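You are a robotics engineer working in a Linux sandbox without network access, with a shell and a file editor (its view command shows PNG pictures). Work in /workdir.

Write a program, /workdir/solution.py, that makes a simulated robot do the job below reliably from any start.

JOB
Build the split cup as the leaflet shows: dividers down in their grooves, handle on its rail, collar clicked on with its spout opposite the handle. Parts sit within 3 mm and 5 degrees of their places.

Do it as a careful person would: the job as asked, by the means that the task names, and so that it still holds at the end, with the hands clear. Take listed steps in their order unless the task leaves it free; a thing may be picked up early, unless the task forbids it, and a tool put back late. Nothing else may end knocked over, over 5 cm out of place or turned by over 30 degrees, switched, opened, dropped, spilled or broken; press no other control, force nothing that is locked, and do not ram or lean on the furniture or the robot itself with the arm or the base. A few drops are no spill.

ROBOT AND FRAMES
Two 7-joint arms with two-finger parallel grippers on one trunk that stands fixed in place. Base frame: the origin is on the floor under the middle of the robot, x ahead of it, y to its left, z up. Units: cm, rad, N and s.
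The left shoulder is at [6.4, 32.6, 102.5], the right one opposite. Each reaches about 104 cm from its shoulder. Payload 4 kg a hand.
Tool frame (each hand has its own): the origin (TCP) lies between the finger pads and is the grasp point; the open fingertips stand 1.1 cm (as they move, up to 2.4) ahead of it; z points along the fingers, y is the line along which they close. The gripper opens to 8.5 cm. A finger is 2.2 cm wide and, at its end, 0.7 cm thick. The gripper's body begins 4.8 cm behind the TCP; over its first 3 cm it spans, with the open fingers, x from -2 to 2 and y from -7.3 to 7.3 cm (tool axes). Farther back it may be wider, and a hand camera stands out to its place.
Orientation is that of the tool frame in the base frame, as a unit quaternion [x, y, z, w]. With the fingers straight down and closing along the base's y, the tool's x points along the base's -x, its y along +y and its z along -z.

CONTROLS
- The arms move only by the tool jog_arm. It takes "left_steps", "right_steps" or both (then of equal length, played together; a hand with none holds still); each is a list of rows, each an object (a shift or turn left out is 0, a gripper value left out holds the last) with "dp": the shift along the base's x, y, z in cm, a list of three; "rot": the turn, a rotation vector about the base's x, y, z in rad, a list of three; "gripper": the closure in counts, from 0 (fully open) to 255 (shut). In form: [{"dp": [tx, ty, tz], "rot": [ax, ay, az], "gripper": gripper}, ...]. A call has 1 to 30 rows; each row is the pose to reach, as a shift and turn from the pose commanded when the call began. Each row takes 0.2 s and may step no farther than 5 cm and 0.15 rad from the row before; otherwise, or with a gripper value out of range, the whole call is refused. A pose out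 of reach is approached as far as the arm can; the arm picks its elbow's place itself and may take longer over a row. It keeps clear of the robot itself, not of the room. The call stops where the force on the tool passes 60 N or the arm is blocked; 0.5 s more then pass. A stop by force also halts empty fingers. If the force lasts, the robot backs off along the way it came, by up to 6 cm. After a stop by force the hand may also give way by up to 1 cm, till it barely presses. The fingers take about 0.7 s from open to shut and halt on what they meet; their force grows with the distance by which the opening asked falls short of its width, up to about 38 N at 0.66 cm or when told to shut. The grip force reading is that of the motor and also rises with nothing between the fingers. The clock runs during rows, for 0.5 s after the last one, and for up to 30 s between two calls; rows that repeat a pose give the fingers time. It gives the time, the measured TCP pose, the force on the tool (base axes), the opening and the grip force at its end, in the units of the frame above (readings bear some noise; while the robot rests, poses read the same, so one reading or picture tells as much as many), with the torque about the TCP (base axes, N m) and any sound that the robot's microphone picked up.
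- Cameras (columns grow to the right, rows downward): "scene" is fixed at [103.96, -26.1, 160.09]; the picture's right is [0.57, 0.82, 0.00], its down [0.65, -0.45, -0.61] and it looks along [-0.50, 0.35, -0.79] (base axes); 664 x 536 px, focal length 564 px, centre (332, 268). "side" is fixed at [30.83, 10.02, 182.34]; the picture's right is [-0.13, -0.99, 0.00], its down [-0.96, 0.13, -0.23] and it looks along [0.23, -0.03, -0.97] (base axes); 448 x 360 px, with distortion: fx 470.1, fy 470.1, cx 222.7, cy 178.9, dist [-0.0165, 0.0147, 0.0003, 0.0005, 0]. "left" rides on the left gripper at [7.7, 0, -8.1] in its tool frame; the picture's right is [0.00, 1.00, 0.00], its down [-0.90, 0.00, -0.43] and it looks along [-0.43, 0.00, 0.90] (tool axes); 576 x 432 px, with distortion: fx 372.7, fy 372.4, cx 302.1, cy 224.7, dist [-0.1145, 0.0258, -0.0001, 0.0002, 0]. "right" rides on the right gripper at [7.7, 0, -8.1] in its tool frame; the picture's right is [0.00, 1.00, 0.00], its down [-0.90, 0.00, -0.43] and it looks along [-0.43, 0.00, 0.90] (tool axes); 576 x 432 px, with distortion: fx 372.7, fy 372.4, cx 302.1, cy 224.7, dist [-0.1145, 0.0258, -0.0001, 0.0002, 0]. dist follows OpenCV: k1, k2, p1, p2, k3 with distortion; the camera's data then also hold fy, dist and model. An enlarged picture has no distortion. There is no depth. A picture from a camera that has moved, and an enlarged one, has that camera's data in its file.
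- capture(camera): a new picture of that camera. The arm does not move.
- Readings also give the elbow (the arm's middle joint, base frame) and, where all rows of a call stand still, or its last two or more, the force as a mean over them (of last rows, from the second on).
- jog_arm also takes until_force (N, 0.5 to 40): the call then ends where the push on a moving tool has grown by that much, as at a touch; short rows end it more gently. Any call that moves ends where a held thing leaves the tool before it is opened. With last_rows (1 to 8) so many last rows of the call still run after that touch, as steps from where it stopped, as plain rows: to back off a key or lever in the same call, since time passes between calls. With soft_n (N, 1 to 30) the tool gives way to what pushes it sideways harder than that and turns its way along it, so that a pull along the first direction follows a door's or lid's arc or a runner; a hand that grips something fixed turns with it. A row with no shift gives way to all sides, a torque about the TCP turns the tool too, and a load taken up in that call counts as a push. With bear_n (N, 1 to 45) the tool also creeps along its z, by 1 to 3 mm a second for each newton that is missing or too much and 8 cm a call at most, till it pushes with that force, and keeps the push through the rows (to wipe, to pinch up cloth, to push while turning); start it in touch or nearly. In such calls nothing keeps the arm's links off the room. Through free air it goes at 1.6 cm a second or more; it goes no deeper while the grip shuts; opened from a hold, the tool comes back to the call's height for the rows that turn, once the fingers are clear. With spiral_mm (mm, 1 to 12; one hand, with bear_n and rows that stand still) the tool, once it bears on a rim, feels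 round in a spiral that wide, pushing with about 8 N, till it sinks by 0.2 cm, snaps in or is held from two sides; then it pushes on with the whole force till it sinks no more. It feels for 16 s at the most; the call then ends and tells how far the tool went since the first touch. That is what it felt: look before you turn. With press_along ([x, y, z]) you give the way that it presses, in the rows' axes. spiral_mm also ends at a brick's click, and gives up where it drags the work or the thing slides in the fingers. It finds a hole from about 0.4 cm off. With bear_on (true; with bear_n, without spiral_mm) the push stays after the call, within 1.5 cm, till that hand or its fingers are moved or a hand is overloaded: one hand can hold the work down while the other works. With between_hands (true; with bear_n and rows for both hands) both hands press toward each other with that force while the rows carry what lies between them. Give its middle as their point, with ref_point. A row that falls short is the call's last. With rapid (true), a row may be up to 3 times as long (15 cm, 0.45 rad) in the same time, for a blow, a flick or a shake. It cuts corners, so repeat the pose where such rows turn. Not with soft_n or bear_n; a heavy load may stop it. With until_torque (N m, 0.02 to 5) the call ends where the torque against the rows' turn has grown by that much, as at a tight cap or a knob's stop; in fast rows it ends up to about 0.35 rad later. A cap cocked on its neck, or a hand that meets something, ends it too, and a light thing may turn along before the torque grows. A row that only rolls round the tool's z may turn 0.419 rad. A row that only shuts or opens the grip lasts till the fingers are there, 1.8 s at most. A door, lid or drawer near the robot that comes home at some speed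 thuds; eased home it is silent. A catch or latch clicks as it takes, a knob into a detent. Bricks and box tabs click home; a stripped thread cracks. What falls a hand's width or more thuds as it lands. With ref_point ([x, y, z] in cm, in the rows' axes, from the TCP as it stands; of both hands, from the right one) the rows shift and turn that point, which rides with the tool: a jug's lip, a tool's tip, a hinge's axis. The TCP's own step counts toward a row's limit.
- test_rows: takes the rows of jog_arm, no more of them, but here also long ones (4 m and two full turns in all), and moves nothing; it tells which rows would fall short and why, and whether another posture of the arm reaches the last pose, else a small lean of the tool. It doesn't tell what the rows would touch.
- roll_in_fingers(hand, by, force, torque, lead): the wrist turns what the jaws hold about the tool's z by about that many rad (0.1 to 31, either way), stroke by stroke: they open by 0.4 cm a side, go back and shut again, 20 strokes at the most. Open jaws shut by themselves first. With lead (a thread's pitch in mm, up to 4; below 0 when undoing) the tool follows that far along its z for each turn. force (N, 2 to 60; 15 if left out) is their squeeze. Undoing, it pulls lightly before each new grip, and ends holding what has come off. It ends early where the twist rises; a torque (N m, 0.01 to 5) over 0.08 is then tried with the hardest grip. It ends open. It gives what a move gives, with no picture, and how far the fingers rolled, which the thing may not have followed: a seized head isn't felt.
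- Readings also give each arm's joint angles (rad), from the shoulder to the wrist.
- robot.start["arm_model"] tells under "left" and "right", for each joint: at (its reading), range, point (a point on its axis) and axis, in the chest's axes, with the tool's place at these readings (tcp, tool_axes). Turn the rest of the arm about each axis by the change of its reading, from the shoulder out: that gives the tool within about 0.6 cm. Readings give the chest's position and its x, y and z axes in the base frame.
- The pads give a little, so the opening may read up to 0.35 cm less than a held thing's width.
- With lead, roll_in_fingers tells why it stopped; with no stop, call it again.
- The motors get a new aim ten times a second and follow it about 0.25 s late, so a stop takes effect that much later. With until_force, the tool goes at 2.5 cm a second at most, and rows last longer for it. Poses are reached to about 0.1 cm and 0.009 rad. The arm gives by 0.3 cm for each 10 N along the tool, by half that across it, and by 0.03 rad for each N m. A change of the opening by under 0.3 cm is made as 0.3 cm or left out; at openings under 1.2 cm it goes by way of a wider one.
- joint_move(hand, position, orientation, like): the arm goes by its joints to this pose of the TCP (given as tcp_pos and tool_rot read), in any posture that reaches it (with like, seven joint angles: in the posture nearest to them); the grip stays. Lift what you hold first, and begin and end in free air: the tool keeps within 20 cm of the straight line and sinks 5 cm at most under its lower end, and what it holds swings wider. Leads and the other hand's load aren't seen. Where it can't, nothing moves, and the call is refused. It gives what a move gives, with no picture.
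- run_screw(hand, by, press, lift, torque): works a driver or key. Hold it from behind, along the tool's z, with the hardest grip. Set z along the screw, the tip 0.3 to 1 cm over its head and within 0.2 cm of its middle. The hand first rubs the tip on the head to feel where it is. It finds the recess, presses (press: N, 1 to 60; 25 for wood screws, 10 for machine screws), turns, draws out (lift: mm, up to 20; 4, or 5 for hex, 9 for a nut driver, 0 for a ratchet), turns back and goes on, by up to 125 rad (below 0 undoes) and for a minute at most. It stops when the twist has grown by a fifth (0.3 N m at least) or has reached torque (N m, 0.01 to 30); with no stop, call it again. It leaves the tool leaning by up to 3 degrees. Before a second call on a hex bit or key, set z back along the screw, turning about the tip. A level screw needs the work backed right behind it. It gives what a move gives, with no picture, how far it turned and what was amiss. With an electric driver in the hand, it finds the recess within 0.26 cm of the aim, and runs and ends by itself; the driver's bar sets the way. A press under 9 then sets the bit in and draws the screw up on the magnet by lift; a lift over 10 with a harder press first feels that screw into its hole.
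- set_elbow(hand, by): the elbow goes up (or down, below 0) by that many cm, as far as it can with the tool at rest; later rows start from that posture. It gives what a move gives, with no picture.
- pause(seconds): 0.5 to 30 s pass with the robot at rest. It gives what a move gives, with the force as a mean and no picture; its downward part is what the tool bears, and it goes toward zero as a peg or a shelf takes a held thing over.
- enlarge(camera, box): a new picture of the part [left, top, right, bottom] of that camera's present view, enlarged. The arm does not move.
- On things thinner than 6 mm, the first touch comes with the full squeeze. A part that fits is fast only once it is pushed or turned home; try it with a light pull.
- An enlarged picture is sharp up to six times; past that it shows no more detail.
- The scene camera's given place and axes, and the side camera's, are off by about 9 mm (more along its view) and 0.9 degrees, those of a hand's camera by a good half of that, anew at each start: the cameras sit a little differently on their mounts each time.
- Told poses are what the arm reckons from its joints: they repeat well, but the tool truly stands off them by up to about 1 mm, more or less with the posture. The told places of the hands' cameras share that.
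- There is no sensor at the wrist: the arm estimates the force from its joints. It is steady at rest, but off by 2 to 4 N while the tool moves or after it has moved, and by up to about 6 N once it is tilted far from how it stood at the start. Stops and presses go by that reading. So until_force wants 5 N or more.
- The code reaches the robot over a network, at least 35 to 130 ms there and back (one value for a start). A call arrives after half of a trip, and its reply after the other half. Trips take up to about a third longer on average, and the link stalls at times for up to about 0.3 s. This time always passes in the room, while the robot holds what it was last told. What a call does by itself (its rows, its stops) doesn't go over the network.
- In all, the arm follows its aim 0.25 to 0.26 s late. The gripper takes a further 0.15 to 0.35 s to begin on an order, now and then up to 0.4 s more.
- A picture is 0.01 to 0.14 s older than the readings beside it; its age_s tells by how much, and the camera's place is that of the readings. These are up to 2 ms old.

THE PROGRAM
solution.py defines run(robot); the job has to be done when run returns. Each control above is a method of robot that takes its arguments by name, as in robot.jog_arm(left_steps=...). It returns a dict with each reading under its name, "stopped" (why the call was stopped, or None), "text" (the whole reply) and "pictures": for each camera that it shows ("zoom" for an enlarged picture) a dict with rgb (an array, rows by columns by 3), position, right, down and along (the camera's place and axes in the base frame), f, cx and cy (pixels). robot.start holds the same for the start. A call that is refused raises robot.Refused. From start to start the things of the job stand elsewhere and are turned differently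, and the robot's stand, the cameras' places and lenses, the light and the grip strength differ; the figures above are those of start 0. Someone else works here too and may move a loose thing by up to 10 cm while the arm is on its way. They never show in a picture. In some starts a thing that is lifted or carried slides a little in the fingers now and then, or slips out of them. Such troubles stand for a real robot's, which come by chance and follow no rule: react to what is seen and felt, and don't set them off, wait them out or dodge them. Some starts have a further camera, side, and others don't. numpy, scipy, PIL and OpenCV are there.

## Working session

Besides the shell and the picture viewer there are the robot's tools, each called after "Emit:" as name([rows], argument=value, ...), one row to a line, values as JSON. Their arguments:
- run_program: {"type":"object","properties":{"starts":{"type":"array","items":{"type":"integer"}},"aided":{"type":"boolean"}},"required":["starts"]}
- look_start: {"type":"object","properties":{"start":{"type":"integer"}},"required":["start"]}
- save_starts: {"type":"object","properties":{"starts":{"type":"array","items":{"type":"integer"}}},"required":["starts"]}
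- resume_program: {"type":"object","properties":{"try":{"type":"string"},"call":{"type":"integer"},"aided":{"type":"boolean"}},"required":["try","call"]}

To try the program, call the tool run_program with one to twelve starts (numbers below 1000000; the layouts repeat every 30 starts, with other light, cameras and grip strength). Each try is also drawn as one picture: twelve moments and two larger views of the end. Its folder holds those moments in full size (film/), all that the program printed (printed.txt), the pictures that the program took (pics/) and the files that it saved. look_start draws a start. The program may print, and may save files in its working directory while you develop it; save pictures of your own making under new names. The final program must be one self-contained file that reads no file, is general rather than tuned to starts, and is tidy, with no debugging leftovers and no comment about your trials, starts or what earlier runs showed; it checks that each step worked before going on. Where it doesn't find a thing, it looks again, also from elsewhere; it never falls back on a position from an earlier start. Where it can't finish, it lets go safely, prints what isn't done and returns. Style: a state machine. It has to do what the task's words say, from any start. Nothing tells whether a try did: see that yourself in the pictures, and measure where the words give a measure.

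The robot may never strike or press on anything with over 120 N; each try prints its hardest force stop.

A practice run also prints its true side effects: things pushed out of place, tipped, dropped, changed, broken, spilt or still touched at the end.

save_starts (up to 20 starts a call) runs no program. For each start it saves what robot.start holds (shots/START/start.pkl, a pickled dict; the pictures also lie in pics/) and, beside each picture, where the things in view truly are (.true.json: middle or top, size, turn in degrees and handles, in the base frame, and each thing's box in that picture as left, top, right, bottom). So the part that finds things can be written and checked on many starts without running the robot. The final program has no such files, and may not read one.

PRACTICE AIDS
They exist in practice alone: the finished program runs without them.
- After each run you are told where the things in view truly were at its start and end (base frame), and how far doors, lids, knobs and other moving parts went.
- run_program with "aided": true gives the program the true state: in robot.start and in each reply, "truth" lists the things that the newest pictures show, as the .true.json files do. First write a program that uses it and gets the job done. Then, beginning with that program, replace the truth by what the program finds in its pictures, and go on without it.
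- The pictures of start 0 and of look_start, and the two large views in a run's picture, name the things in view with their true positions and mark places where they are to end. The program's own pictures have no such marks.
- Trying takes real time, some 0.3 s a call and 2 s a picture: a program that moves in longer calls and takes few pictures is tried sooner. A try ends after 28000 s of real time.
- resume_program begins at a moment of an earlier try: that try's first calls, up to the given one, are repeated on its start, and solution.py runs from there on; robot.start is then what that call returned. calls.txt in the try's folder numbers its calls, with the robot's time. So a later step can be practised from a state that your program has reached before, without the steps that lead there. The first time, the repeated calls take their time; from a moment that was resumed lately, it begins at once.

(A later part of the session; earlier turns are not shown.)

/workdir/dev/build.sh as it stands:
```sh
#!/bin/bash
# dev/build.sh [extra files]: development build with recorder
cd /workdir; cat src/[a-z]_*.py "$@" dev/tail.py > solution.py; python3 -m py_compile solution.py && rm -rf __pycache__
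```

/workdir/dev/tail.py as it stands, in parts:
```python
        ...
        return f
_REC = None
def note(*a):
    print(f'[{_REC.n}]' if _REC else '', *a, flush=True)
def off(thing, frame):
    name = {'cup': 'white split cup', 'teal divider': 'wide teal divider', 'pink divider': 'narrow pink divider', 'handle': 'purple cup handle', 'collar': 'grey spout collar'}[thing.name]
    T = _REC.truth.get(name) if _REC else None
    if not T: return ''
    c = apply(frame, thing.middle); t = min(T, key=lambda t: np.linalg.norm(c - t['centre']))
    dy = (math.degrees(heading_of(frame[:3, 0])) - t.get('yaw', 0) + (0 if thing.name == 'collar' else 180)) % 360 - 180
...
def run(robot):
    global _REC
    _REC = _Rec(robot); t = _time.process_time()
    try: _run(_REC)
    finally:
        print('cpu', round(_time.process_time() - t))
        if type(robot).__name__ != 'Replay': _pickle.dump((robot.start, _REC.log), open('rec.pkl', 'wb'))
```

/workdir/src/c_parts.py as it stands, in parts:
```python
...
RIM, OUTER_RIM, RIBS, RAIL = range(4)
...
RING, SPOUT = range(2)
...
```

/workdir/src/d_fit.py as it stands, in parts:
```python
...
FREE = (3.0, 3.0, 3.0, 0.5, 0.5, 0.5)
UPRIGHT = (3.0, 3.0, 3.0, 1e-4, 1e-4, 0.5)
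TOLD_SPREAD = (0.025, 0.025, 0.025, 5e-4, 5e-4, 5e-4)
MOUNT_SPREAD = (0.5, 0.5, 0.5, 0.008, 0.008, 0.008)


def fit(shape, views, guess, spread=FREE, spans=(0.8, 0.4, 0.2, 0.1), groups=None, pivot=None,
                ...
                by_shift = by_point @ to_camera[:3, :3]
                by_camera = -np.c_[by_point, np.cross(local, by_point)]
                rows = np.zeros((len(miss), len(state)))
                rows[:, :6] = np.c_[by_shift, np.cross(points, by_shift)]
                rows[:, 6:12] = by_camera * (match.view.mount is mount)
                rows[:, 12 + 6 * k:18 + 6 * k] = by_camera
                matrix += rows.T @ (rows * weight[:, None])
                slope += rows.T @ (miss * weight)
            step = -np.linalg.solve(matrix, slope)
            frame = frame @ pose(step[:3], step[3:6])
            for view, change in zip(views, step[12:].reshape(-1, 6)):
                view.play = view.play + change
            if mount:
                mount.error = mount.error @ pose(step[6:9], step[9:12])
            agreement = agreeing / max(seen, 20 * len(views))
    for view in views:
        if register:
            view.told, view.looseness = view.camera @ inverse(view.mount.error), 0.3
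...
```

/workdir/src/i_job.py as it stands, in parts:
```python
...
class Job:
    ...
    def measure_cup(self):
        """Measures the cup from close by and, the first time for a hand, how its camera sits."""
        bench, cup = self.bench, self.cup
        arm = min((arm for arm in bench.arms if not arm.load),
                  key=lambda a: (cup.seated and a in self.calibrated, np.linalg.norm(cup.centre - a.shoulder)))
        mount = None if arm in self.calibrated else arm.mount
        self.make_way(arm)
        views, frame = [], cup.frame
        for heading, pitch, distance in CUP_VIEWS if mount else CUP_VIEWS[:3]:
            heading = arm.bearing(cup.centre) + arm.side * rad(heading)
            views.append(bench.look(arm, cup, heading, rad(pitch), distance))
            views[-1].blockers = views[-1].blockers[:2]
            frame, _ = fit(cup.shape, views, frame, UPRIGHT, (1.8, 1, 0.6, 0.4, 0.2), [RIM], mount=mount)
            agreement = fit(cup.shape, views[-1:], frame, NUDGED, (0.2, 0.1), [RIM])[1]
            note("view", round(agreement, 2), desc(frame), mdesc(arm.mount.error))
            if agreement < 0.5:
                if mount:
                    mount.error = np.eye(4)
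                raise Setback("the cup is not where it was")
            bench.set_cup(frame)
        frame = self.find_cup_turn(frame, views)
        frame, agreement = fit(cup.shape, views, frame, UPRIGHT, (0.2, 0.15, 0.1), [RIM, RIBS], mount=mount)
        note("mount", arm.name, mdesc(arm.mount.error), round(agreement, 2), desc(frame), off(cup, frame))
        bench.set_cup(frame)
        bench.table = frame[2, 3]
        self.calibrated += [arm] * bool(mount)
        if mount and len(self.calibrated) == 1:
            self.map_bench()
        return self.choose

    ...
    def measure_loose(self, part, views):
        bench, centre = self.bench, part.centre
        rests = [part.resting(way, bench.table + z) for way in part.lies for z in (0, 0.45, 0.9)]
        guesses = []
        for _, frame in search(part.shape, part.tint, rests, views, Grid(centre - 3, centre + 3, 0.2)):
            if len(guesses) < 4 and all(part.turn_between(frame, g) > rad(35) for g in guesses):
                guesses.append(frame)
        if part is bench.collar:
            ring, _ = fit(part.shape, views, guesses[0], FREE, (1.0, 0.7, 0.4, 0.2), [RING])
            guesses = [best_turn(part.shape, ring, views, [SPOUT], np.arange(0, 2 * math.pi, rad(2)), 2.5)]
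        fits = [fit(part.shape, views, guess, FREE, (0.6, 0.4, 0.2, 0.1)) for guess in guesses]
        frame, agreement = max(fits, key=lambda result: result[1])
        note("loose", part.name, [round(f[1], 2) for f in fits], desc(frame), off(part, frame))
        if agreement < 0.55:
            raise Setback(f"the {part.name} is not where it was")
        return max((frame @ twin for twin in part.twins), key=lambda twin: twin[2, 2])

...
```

```bash
cd /workdir && python3 - <<'E'
s=open('src/d_fit.py').read()
s=s.replace('''UPRIGHT = (3.0, 3.0, 3.0, 1e-4, 1e-4, 0.5)
''','''UPRIGHT = (3.0, 3.0, 3.0, 1e-4, 1e-4, 0.05)
UNTURNED = (3.0, 3.0, 3.0, 1e-4, 1e-4, 1e-4)
TILTED = (3.0, 3.0, 3.0, 0.3, 0.3, 1e-4)
''')
s=s.replace('''            step = -np.linalg.solve(matrix, slope)
''','''            matrix[range(3, 6), range(3, 6)] += DAMPING
            step = -np.linalg.solve(matrix, slope)
''')
s=s.replace("MOUNT_SPREAD = (0.5, 0.5, 0.5, 0.008, 0.008, 0.008)\n","MOUNT_SPREAD = (0.5, 0.5, 0.5, 0.008, 0.008, 0.008)\nDAMPING = 2000.0\n")
open('src/d_fit.py','w').write(s)
s=open('src/i_job.py').read()
s=s.replace("frame, UPRIGHT, (1.8, 1, 0.6, 0.4, 0.2), [RIM]","frame, UNTURNED, (1.8, 1, 0.6, 0.4, 0.2), [RIM]")
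s=s.replace("guesses[0], FREE, (1.0, 0.7, 0.4, 0.2), [RING]","guesses[0], TILTED, (1.0, 0.7, 0.4, 0.2), [RING]")
open('src/i_job.py','w').write(s)
s=open('dev/tail.py').read()
s=s.replace('''    print(f'[{_REC.n}]' if _REC else '', *a, flush=True)''','''    _LINES.append(' '.join(map(str, (f'[{_REC.n}]' if _REC else '', *a))))
    if _ECHO: print(_LINES[-1])''')
s=s.replace("_REC = None\n","_REC = None\n_LINES = []\n_ECHO = False\n_print = print\ndef print(*a):\n    if not _ECHO: _LINES.append('>> ' + ' '.join(map(str, a)))\n    _print(*a)\n")
s=s.replace("    global _REC\n","    global _REC, _ECHO\n    _ECHO = type(robot).__name__ == 'Replay'\n")
s=s.replace("if type(robot).__name__ != 'Replay': _pickle.dump((robot.start, _REC.log), open('rec.pkl', 'wb'))","if not _ECHO:\n            _pickle.dump((robot.start, _REC.log), open('rec.pkl', 'wb')); open('notes.txt', 'w').write('\\n'.join(_LINES) + '\\n')")
open('dev/tail.py','w').write(s)
E
dev/build.sh
```

```text
(no output)
```

Emit:
run_program(starts=[30], aided=true)

```text
start 30: the program ran to its end; ended at 252 s after 155 calls; force stops 0; side effects: none; picture: runs/013_start30/film.png
truly, at the start (base frame, cm): white split cup middle [65.1, 11.1, 80.2], turned -109.0 degrees; narrow pink divider middle [57.2, 42.4, 82.2], turned -90.0 degrees; wide teal divider middle [57.1, 30.8, 82.2], turned -90.0 degrees; wide teal divider middle [65.7, 42.4, 82.2], turned -90.0 degrees; narrow pink divider middle [65.6, 30.8, 82.2], turned -90.0 degrees; purple cup handle middle [55.7, -16.7, 79.4], turned -80.0 degrees; grey spout collar middle [67.2, -19.9, 78.2], turned -25.0 degrees; cup parts board middle [59.7, -12.1, 76.4], turned -89.0 degrees; divider stand middle [61.1, 36.6, 77.6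], turned -90.0 degrees
truly, at the end (base frame, cm): white split cup middle [56.5, 6.3, 80.2], turned -116.0 degrees; narrow pink divider middle [57.2, 42.4, 82.2], turned -90.0 degrees; wide teal divider middle [57.1, 30.8, 82.2], turned -90.0 degrees; wide teal divider middle [65.7, 42.4, 82.2], turned -90.0 degrees; narrow pink divider middle [65.6, 30.8, 82.2], turned -90.0 degrees; purple cup handle middle [55.7, -16.7, 79.4], turned -80.0 degrees; grey spout collar middle [67.2, -19.9, 78.2], turned -25.0 degrees; divider stand middle [61.1, 36.6, 77.6], turned -90.0 degrees; split cup leaflet middle [82.5, 12.0, 89.5], turned -90.0 degrees; teal stir stick middle [97.3, 27.4, 83.1], turned 176.0 degrees; copper stir stick middle [96.6, 37.4, 83.1], turned -169.0 degrees; teal paint cup middle [97.1, 25.4, 80.6], turned -90.0 degrees; copper paint cup middle [96.9, 35.5, 80.6], turned -90.0 degrees; cup parts board middle [59.7, -12.1, 76.4], turned -89.0 degrees; violet stir stick middle [98.3, 17.4, 83.1], turned 161.0 degrees
setback in locate: the teal divider cannot be taken as it lies
setback in locate: the teal divider cannot be taken as it lies
setback in locate: the teal divider cannot be taken as it lies
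not done: teal divider, teal divider, pink divider, pink divider, handle, collar
cpu 29
```

```bash
cd /workdir; grep -v coarse runs/013*/notes.txt | cut -c1-220
```

```text
[0] STATE unfold None t 0.0
[2] STATE survey None t 9.2
[16] rim 0.3363274037837982 [64.6 11.8 84. ] (array([-0.86, -0.03,  0.51]), np.float64(23.82296318314157))
[16] table 75.5 edge 48.678327410546935 foot 72.07832741054693
[16] STATE measure_cup None t 26.0
[19] view 1.0 [64.64 11.31 75.98] yaw -0.0 tilt 0.0 t [ 0.01 -0.01  0.01] r [-0.37 -0.06 -0.08]
[21] view 1.0 [65.13 11.8  76.  ] yaw -0.0 tilt 0.0 t [0.25 0.33 0.47] r [-0.44  0.2  -0.28]
[23] view 1.0 [65.27 11.6  75.71] yaw -0.0 tilt 0.0 t [0.01 0.18 0.72] r [-0.42  0.25 -0.29]
[27] view 1.0 [65.29 11.63 75.8 ] yaw 0.0 tilt 0.0 t [-0.05  0.33  0.64] r [-0.28  0.38 -0.43]
[31] view 0.99 [65.29 11.67 75.81] yaw 0.0 tilt 0.0 t [-0.09  0.38  0.62] r [-0.26  0.53 -0.56]
[35] view 1.0 [65.28 11.65 75.85] yaw 0.0 tilt 0.0 t [-0.04  0.33  0.57] r [-0.36  0.43 -0.38]
[37] view 1.0 [65.28 11.65 75.87] yaw 0.0 tilt 0.0 t [-0.03  0.31  0.57] r [-0.41  0.41 -0.36]
[37] rail [np.float64(1.24), np.float64(4.53)]
[37] mount left t [-0.05  0.32  0.57] r [-0.4   0.45 -0.41] 0.96 [65.28 11.65 75.87] yaw -109.1 tilt 0.0 <off [-0.01  0.01 -0.08] -0.1 true tilt 0>
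[37] table 75.86747959834824 edge 49.294545095279105 foot 72.2945450952791
[37] STATE choose None t 55.3
[37] STATE plan_cup cup t 55.3
[37] STATE pick cup t 55.3
[37] plan left 0.0 grasp t [ 0.   -4.25  8.6 ] r [180.   0.   0.] goal [56.29  7.   75.87] yaw -115.0 tilt 0.0
[44] before grasp 0.94 t [ 0.03 -0.1  -0.11] r [0.02 0.03 0.05]
[56] gripped 0.4 28.6 [-0.4 -1.3  1. ]
[57] lifted 0.4 [-0.3 -2.5 -2.2]
[57] STATE set_down cup t 84.5
[59]    ! jog_arm ["stopped in row 8 (left hand): the force on the tool changed by as much as was asked; the commanded pose now lies on the row's line, as far along as th"]
[59] set down True t [ 0.01  0.11 -0.11] r [0.22 0.13 0.09] 0.4
[61] STATE choose cup t 91.1
[61] STATE measure_cup cup t 91.1
[66] view 0.99 [56.27  7.21 75.88] yaw -115.0 tilt 0.0 t [-0.01 -0.   -0.  ] r [-0.32 -0.09 -0.11]
[68] view 1.0 [56.73  6.93 75.8 ] yaw -115.0 tilt 0.0 t [-0.28  0.21  0.36] r [-0.3  -0.21 -0.03]
[70] view 1.0 [56.66  6.84 75.94] yaw -115.0 tilt 0.0 t [-0.4   0.29  0.18] r [-0.28 -0.17 -0.07]
[74] view 1.0 [56.67  6.81 76.06] yaw -115.0 tilt 0.0 t [-0.34  0.34  0.11] r [-0.34 -0.31  0.08]
[78] view 0.99 [56.64  6.86 76.06] yaw -115.0 tilt 0.0 t [-0.44  0.31  0.11] r [-0.33 -0.06 -0.14]
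[82] view 1.0 [56.66  6.87 76.03] yaw -115.0 tilt 0.0 t [-0.41  0.3   0.14] r [-0.32 -0.09 -0.06]
[84] view 1.0 [56.66  6.87 76.04] yaw -115.0 tilt 0.0 t [-0.41  0.29  0.13] r [-0.33 -0.09 -0.05]
[84] rail [np.float64(4.06), np.float64(1.27)]
[84] mount right t [-0.36  0.29  0.13] r [-0.33 -0.2   0.04] 0.95 [56.66  6.87 76.05] yaw -115.4 tilt 0.0 <off [-0.08  0.05  0.1 ] 0.6 true tilt 0>
[84] STATE choose cup t 119.1
[84] STATE locate teal divider t 119.1
[90] loose teal divider [np.float64(0.94), np.float64(0.26), np.float64(0.24), np.float64(0.05)] [57.16 30.89 76.77] yaw 89.6 tilt 0.4 <off [ 0.05  0.06 -0.16] -0.4 true tilt 0>
>> setback in locate: the teal divider cannot be taken as it lies
[90] STATE recover teal divider t 133.2
[90] STATE survey teal divider t 133.2
[104] rim 0.3845921456813812 [56.6   6.8  84.55] (array([-0.86, -0.03,  0.51]), np.float64(23.82296318314157))
[104] table 76.04927572854038 edge 49.00151032148512 foot 72.40151032148512
[104] STATE measure_cup teal divider t 155.2
[107] view 0.99 [56.7   6.76 75.88] yaw -115.4 tilt 0.0 t [-0.05  0.32  0.57] r [-0.4   0.45 -0.41]
[109] view 1.0 [56.73  6.74 75.87] yaw -115.4 tilt 0.0 t [-0.05  0.32  0.57] r [-0.4   0.45 -0.41]
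[111] view 1.0 [56.74  6.75 75.9 ] yaw -115.4 tilt 0.0 t [-0.05  0.32  0.57] r [-0.4   0.45 -0.41]
[111] rail [np.float64(4.15), np.float64(0.64)]
[111] mount left t [-0.05  0.32  0.57] r [-0.4   0.45 -0.41] 0.97 [56.73  6.75 75.9 ] yaw -115.8 tilt 0.0 <off [-0.01 -0.06 -0.05] 0.2 true tilt 0>
[111] STATE choose teal divider t 166.2
[111] STATE locate teal divider t 166.2
[121] loose teal divider [np.float64(0.91), np.float64(0.32), np.float64(0.22), np.float64(0.22)] [57.15 30.82 76.66] yaw 89.6 tilt 0.2 <off [ 0.05 -0.   -0.26] -0.4 true tilt 0>
>> setback in locate: the teal divider cannot be taken as it lies
[121] STATE recover teal divider t 190.4
[121] STATE survey teal divider t 190.4
[135] rim 0.36027371883392334 [56.6  6.8 84.4] (array([-0.86, -0.03,  0.51]), np.float64(23.82296318314157))
[135] table 75.90257824325423 edge 49.315196439660994 foot 72.315196439661
[135] STATE measure_cup teal divider t 214.2
[138] view 0.99 [56.72  6.81 75.89] yaw -115.8 tilt 0.0 t [-0.05  0.32  0.57] r [-0.4   0.45 -0.41]
[140] view 1.0 [56.71  6.81 75.91] yaw -115.8 tilt 0.0 t [-0.05  0.32  0.57] r [-0.4   0.45 -0.41]
[144] view 1.0 [56.72  6.81 75.89] yaw -115.8 tilt 0.0 t [-0.05  0.32  0.57] r [-0.4   0.45 -0.41]
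[144] rail [np.float64(4.28), np.float64(1.52)]
[144] mount left t [-0.05  0.32  0.57] r [-0.4   0.45 -0.41] 0.98 [56.72  6.81 75.89] yaw -115.8 tilt 0.0 <off [-0.03 -0.   -0.06] 0.2 true tilt 0>
[144] STATE choose teal divider t 227.3
[144] STATE locate teal divider t 227.3
[155] loose teal divider [np.float64(0.93), np.float64(0.24), np.float64(0.25), np.float64(0.06)] [57.16 30.89 76.72] yaw 89.5 tilt 0.2 <off [ 0.05  0.08 -0.21] -0.5 true tilt 0>
>> setback in locate: the teal divider cannot be taken as it lies
[155] STATE give_up teal divider t 252.2
>> not done: teal divider, teal divider, pink divider, pink divider, handle, collar
>> cpu 29
```

```bash
cd /workdir && wc -l src/*.py dev/*.py && cat src/a_geom.py src/b_shape.py src/c_parts.py
```

```text
    75 src/a_geom.py
    77 src/b_shape.py
   129 src/c_parts.py
   232 src/d_fit.py
   167 src/e_find.py
   157 src/f_arm.py
   108 src/g_things.py
   139 src/h_bench.py
   437 src/i_job.py
    65 dev/ba.py
    63 dev/base.py
    37 dev/dbg.py
    29 dev/fake.py
    35 dev/geo_cup.py
    59 dev/geo_parts.py
     8 dev/lay.py
    58 dev/lib.py
    14 dev/mont.py
    14 dev/moves.py
    35 dev/replay.py
    15 dev/show.py
    21 dev/surv.py
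    55 dev/tail.py
    10 dev/x_survey.py
  2039 total
import itertools
import math
from dataclasses import dataclass

import cv2
import numpy as np
from scipy import ndimage
from scipy.spatial import ConvexHull
from scipy.spatial.distance import cdist
from scipy.spatial.transform import Rotation

# ---------------------------------------------------------------- poses

rad = math.radians
UP = np.array([0.0, 0.0, 1.0])


def unit(v):
    return v / max(np.linalg.norm(v), 1e-12)


def wrap(angle):
    return (angle + math.pi) % (2 * math.pi) - math.pi


def rotvec(matrix):
    return Rotation.from_matrix(matrix[:3, :3]).as_rotvec()


def pose(position=(0, 0, 0), turn=(0, 0, 0)):
    """4x4 pose from a position and a rotation vector."""
    result = np.eye(4)
    result[:3, :3] = Rotation.from_rotvec(np.array(turn, float)).as_matrix()
    result[:3, 3] = position
    return result


def spin(x=0.0, y=0.0, z=0.0):
    return pose(turn=(x, y, z))


def shift(x=0.0, y=0.0, z=0.0):
    return pose((x, y, z))


def inverse(frame):
    return np.linalg.inv(frame)


def apply(frame, points):
    return np.asarray(points, float) @ frame[:3, :3].T + frame[:3, 3]


def heading_of(v):
    return math.atan2(v[1], v[0])


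def toward(angle):
    return np.array([math.cos(angle), math.sin(angle), 0.0])


def angle_between(a, b):
    return math.atan2(np.linalg.norm(np.cross(a, b)), np.dot(a, b))


def swing(a, b):
    """Rotation vector of the shortest turn from direction a to direction b."""
    return unit(np.cross(a, b)) * angle_between(a, b)


def tool_down(position, heading, pitch=0.0):
    """Fingers down, the camera facing `heading`; pitch swings the fingers that way."""
    return pose(position, (0, 0, heading)) @ spin(y=math.pi - pitch)


# ---------------------------------------------------------------- shapes

class Shape:
    """A thing as convex solids, which hide what lies behind them, and sampled edges."""

    def __init__(self, channel=(0.33, 0.34, 0.33), outline_only=False):
        self.channel = np.array(channel, np.float32)
        self.outline_only = outline_only
        self.solids = []
        self.planes = np.zeros((0, 8, 4))
        self.points = np.zeros((0, 3))
        self.tangents = np.zeros((0, 3))
        self.dark_sides = np.zeros((0, 3))
        self.radii = np.zeros(0)
        self.groups = np.zeros(0, int)

    def solid(self, corners):
        corners = np.array(corners, float)
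        planes = np.unique(ConvexHull(corners).equations.round(6), axis=0)
        self.solids.append(corners)
        self.planes = np.concatenate([self.planes, np.resize(planes, (1, 8, 4))])

    def box(self, xs, ys, zs):
        self.solid(list(itertools.product(xs, ys, zs)))

    def tube(self, radii, zs, start=0.0, end=2 * math.pi, pieces=24):
        for a, b in itertools.pairwise(np.linspace(start, end, pieces + 1)):
            self.solid([toward(t) * r + UP * z for t in (a, b) for r in radii for z in zs])

    def samples(self, points, tangents, dark_sides, radius, group):
        self.points = np.vstack([self.points, points])
        self.tangents = np.vstack([self.tangents, np.broadcast_to(tangents, points.shape)])
        self.dark_sides = np.vstack([self.dark_sides, np.broadcast_to(dark_sides, points.shape)])
        self.radii = np.r_[self.radii, np.full(len(points), radius)]
        self.groups = np.r_[self.groups, np.full(len(points), group)]

    def line(self, a, b, count, radius=0.0, group=0, dark_side=(0, 0, 0)):
        """A straight edge; `radius` is that of its rounding, about the line from a to b."""
        a, b = np.array(a, float), np.array(b, float)
        share = (np.arange(count)[:, None] + 1) / (count + 1)
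        self.samples(a + (b - a) * share, unit(b - a), dark_side, radius, group)

    def arc(self, r, z, count, start=0.0, end=2 * math.pi, group=0, dark_side=0):
        """A round edge; dark_side is 1 where it is darker outside, -1 inside, 0 either."""
        t = start + (end - start) * (np.arange(count) + 0.5) / count
        radial = np.c_[np.cos(t), np.sin(t), np.zeros(count)]
        self.samples(radial * r + UP * z, np.cross(UP, radial), radial * dark_side, 0.0, group)

    def prism(self, outline, along, counts, radius=0.0):
        """The edges of a closed outline swept by the vector `along`."""
        outline = np.array(outline, float)
        for a, b, count in zip(outline, np.roll(outline, -1, 0), counts):
            self.line(a, b, count, radius)
            self.line(a + along, b + along, count, radius)
            self.line(a, a + along, round(np.linalg.norm(along) * 2.5), radius)

    def crossed(self, eye, points, until):
        """Whether each ray from eye to its point, up to that share of its length, meets a solid."""
        normals, offsets = self.planes[..., :3].reshape(-1, 3), self.planes[..., 3].ravel()
        start = normals @ eye + offsets
        rate = (points - eye) @ normals.T
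        rate[np.abs(rate) < 1e-9] = 1e-9
        cut = -start / rate
        grid = (len(points), len(self.planes), 8)
        enter = np.where(rate < 0, cut, 0.0).reshape(grid).max(2)
        leave = np.where(rate > 0, cut, np.inf).reshape(grid).min(2)
        return (enter < np.minimum(leave, np.reshape(until, (-1, 1)))).any(1)

    def distance(self, points):
        """Distance of each point from the nearest solid (a lower bound; negative inside)."""
        normals, offsets = self.planes[..., :3].reshape(-1, 3), self.planes[..., 3].ravel()
        return (points @ normals.T + offsets).reshape(len(points), -1, 8).max(2).min(1)

    def corners(self):
        return np.concatenate(self.solids)


# The cup's origin is the middle of its foot; its x points at the rail. Lengths are in cm.
CUP_INNER, CUP_OUTER, CUP_HEIGHT, CUP_FLOOR = 4.15, 4.44, 8.5, 0.3
GROOVES = {"teal": 0.89, "pink": 2.575}
RAIL_X, RAIL_FOOT, RAIL_TOP = 5.0, 1.5, 6.55
RIM, OUTER_RIM, RIBS, RAIL = range(4)
DIVIDER_HEIGHT, DIVIDER_SHOULDER, DIVIDER_HALF, TAB_HALF = 10.55, 7.86, 0.11, 1.29
DIVIDER_WIDTHS = {"teal": 7.93, "pink": 6.15}
HANDLE_HEIGHT = 5.0
COLLAR_SKIRT, COLLAR_HEIGHT, COLLAR_WALL = 1.11, 2.52, 4.31
RING, SPOUT = range(2)
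CHANNELS = {"teal": (-1, 0, 1), "pink": (1, -2, 1), "purple": (0, -1, 1)}


def cup_shape():
    shape = Shape()
    shape.tube((CUP_INNER, CUP_OUTER), (0, CUP_HEIGHT))
    shape.arc(CUP_INNER, CUP_HEIGHT, 90, group=RIM, dark_side=-1)
    shape.arc(CUP_OUTER, CUP_HEIGHT, 60, group=OUTER_RIM, dark_side=1)
    for mirror in itertools.product((1, -1), (1, -1), (1,)):
        m = np.array(mirror)
        for (groove, end), side in itertools.product(zip(GROOVES.values(), (3.46, 2.57)), (1, -1)):
            near, far = groove + side * 0.145, groove + side * 0.355
            wall = math.sqrt(CUP_INNER ** 2 - far ** 2)
            section = ((near, CUP_FLOOR), (far, CUP_FLOOR), (near, 7.7), (far, 8.27))
            shape.solid([m * (x, y, z) for x in (end, wall) for y, z in section])
            shape.line(m * (end, near, 3), m * (end, near, 7.7), 6, group=RIBS)
            shape.line(m * (end, far, 3), m * (end, far, 8.2), 6, group=RIBS)
    shape.box((4.85, 5.15), (-0.7, 0.7), (RAIL_FOOT, 6.3))
    shape.box((4.4, 4.85), (-0.25, 0.25), (RAIL_FOOT, 6.3))
    shape.box((4.4, 5.58), (-1.03, 1.03), (1.0, RAIL_FOOT))
    for side in (-1, 1):
        for x in (4.85, 5.15):
            shape.line((x, 0.7 * side, RAIL_FOOT), (x, 0.7 * side, 6.3), 16, group=RAIL)
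        shape.line((4.5, 1.03 * side, RAIL_FOOT), (5.58, 1.03 * side, RAIL_FOOT), 4, group=RAIL)
    shape.line((5.58, -1.03, 1.0), (5.58, 1.03, 1.0), 7, group=RAIL)
    return shape


def divider_shape(colour):
    """Origin at the middle of the lower edge, x along the width."""
    shape = Shape(CHANNELS[colour], outline_only=True)
    w, t, tab = DIVIDER_WIDTHS[colour] / 2, DIVIDER_HALF, TAB_HALF
    low, top = DIVIDER_SHOULDER, DIVIDER_HEIGHT
    shape.box((-w, w), (-t, t), (0, low))
    shape.box((-tab, tab), (-t, t), (low, top))
    for y in (-t, t):
        for k in (1, -1):
            shape.line((k * w, y, 0.3), (k * w, y, low), 18)
            shape.line((k * w, y, low), (k * tab, y, low), 7)
            shape.line((k * tab, y, low), (k * tab, y, top - 0.3), 6)
        shape.line((0.2 - w, y, 0), (w - 0.2, y, 0), 14)
        shape.line((0.3 - tab, y, top), (tab - 0.3, y, top), 6)
    return shape


def handle_shape():
    """Origin at the lower end of the slot, x toward the loop."""
    shape = Shape(CHANNELS["purple"], outline_only=True)
    height, rounding = (0, HANDLE_HEIGHT), 0.12
    for k in (1, -1):
        shape.box((-0.45, 0.2), (0.74 * k, 1.035 * k), height)
        shape.box((-0.45, -0.2), (0.33 * k, 0.74 * k), height)
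    shape.box((0.2, 0.52), (-1.035, 1.035), height)
    half = [(-0.2, 0.33), (-0.45, 0.33), (-0.45, 1.035), (0.52, 1.035)]
    outline = [(x, y, 0) for x, y in half] + [(x, -y, 0) for x, y in half[::-1]]
    shape.prism(outline, UP * HANDLE_HEIGHT, (0, 3, 4, 8, 4, 3, 0, 0))
    loop = ((0.52, 0.18), (3.63, 0.18), (3.63, 4.82), (0.52, 4.82),
            (0.52, 4.38), (2.97, 4.38), (2.97, 0.62), (0.52, 0.62))
    for xs, zs in (((0.52, 3.63), (0.18, 0.62)), ((0.52, 3.63), (4.38, 4.82)),
                   ((2.97, 3.63), (0.18, 4.82))):
        shape.box(xs, (-0.675, 0.675), zs)
    shape.prism([(x, -0.675, z) for x, z in loop], np.array([0, 1.35, 0]),
                (10, 14, 10, 0, 6, 8, 6, 0), rounding)
    return shape


def collar_shape():
    """Origin in the middle of the skirt's lower end, x toward the spout."""
    shape = Shape((1, 0, 0))
    inner, outer, skirt, top = 4.145, 4.47, COLLAR_SKIRT, COLLAR_HEIGHT
    gap = (0.62, 2 * math.pi - 0.62)
    shape.tube((4.58, 4.95), (0, skirt))
    shape.tube((inner, outer), (skirt, top), *gap, 20)
    shape.tube((inner, outer), (skirt, 1.3), -gap[0], gap[0], 4)
    shape.solid([(inner, y, z) for y in (-2.2, 2.2) for z in (0.95, 1.3)]
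                + [(6.89, y, z) for y in (-0.76, 0.76) for z in (2.0, 2.17)])
    for k in (1, -1):
        shape.solid([(4.1, k * y, z) for y in (2.27, 2.67) for z in (skirt, top)]
                    + [(6.89, k * y, z) for y in (0.6, 0.76) for z in (2.07, top)])
        shape.line((4.1, k * 2.67, top), (6.89, k * 0.76, top), 14, group=SPOUT)
        shape.line((4.1, k * 2.67, skirt), (6.89, k * 0.76, 2.07), 8, group=SPOUT)
    shape.line((6.89, -0.76, 2.07), (6.89, 0.76, 2.07), 5, group=SPOUT)
    shape.arc(inner, top, 60, *gap)
    shape.arc(outer, top, 60, *gap)
    shape.arc(inner, skirt, 50)
    shape.arc(4.95, 0, 60, dark_side=-1)
    shape.arc(4.58, 0, 60, dark_side=1)
    return shape


def fingertip(gap):
    """How far the fingertips stand ahead of the TCP at this opening."""
    return 2.4 - 1.3 * (gap / 8.52) ** 2


def hand_shape(gap):
    """The hand in its tool frame, a little oversize, as it hides things from a camera."""
    shape, tip, half = Shape(), fingertip(gap), gap / 2
    for k in (1, -1):
        shape.box((-1.25, 1.25), (k * max(half - 0.08, 0), k * (half + 0.9)), (tip - 4, tip + 0.15))
        shape.solid([(x, k * y, z) for x in (-1.9, 1.9) for y, z in (
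            (half + 0.3, tip - 1.7), (half + 1.8, tip - 1.7), (half + 0.3, -7), (7.5, -5))])
    shape.box((-4.0, 4.0), (-4.5, 4.5), (-30, -7))
    return shape


def hand_spheres(gap):
    """The hand, its camera and the wrist as rows of x, y, z and radius in the tool frame."""
    tip, half = fingertip(gap), gap / 2
    spheres = [(x, k * (half + 0.37), tip - back, 0.42) for k in (1, -1)
               for x in (-0.75, 0, 0.75) for back in (0.4, 1.1, 1.8, 2.5)]
    for k in (1, -1):
        spheres += [(0, k * (half + 1.1), tip - 3.6, 1.3), (0, k * (half / 2 + 3.2), -4.5, 1.8)]
    spheres += [(0, y, -6.8, 2.0) for y in (-5.3, -2.6, 0, 2.6, 5.3)]
    spheres += [(0, 0, z, 4.7) for z in (-12, -17, -22, -27, -31)]
    spheres += [(8.2, 0, -9.2, 3.1), (5.5, 0, -12, 2.0), (6, 0, -18, 4.5)]
    return np.array(spheres)
```

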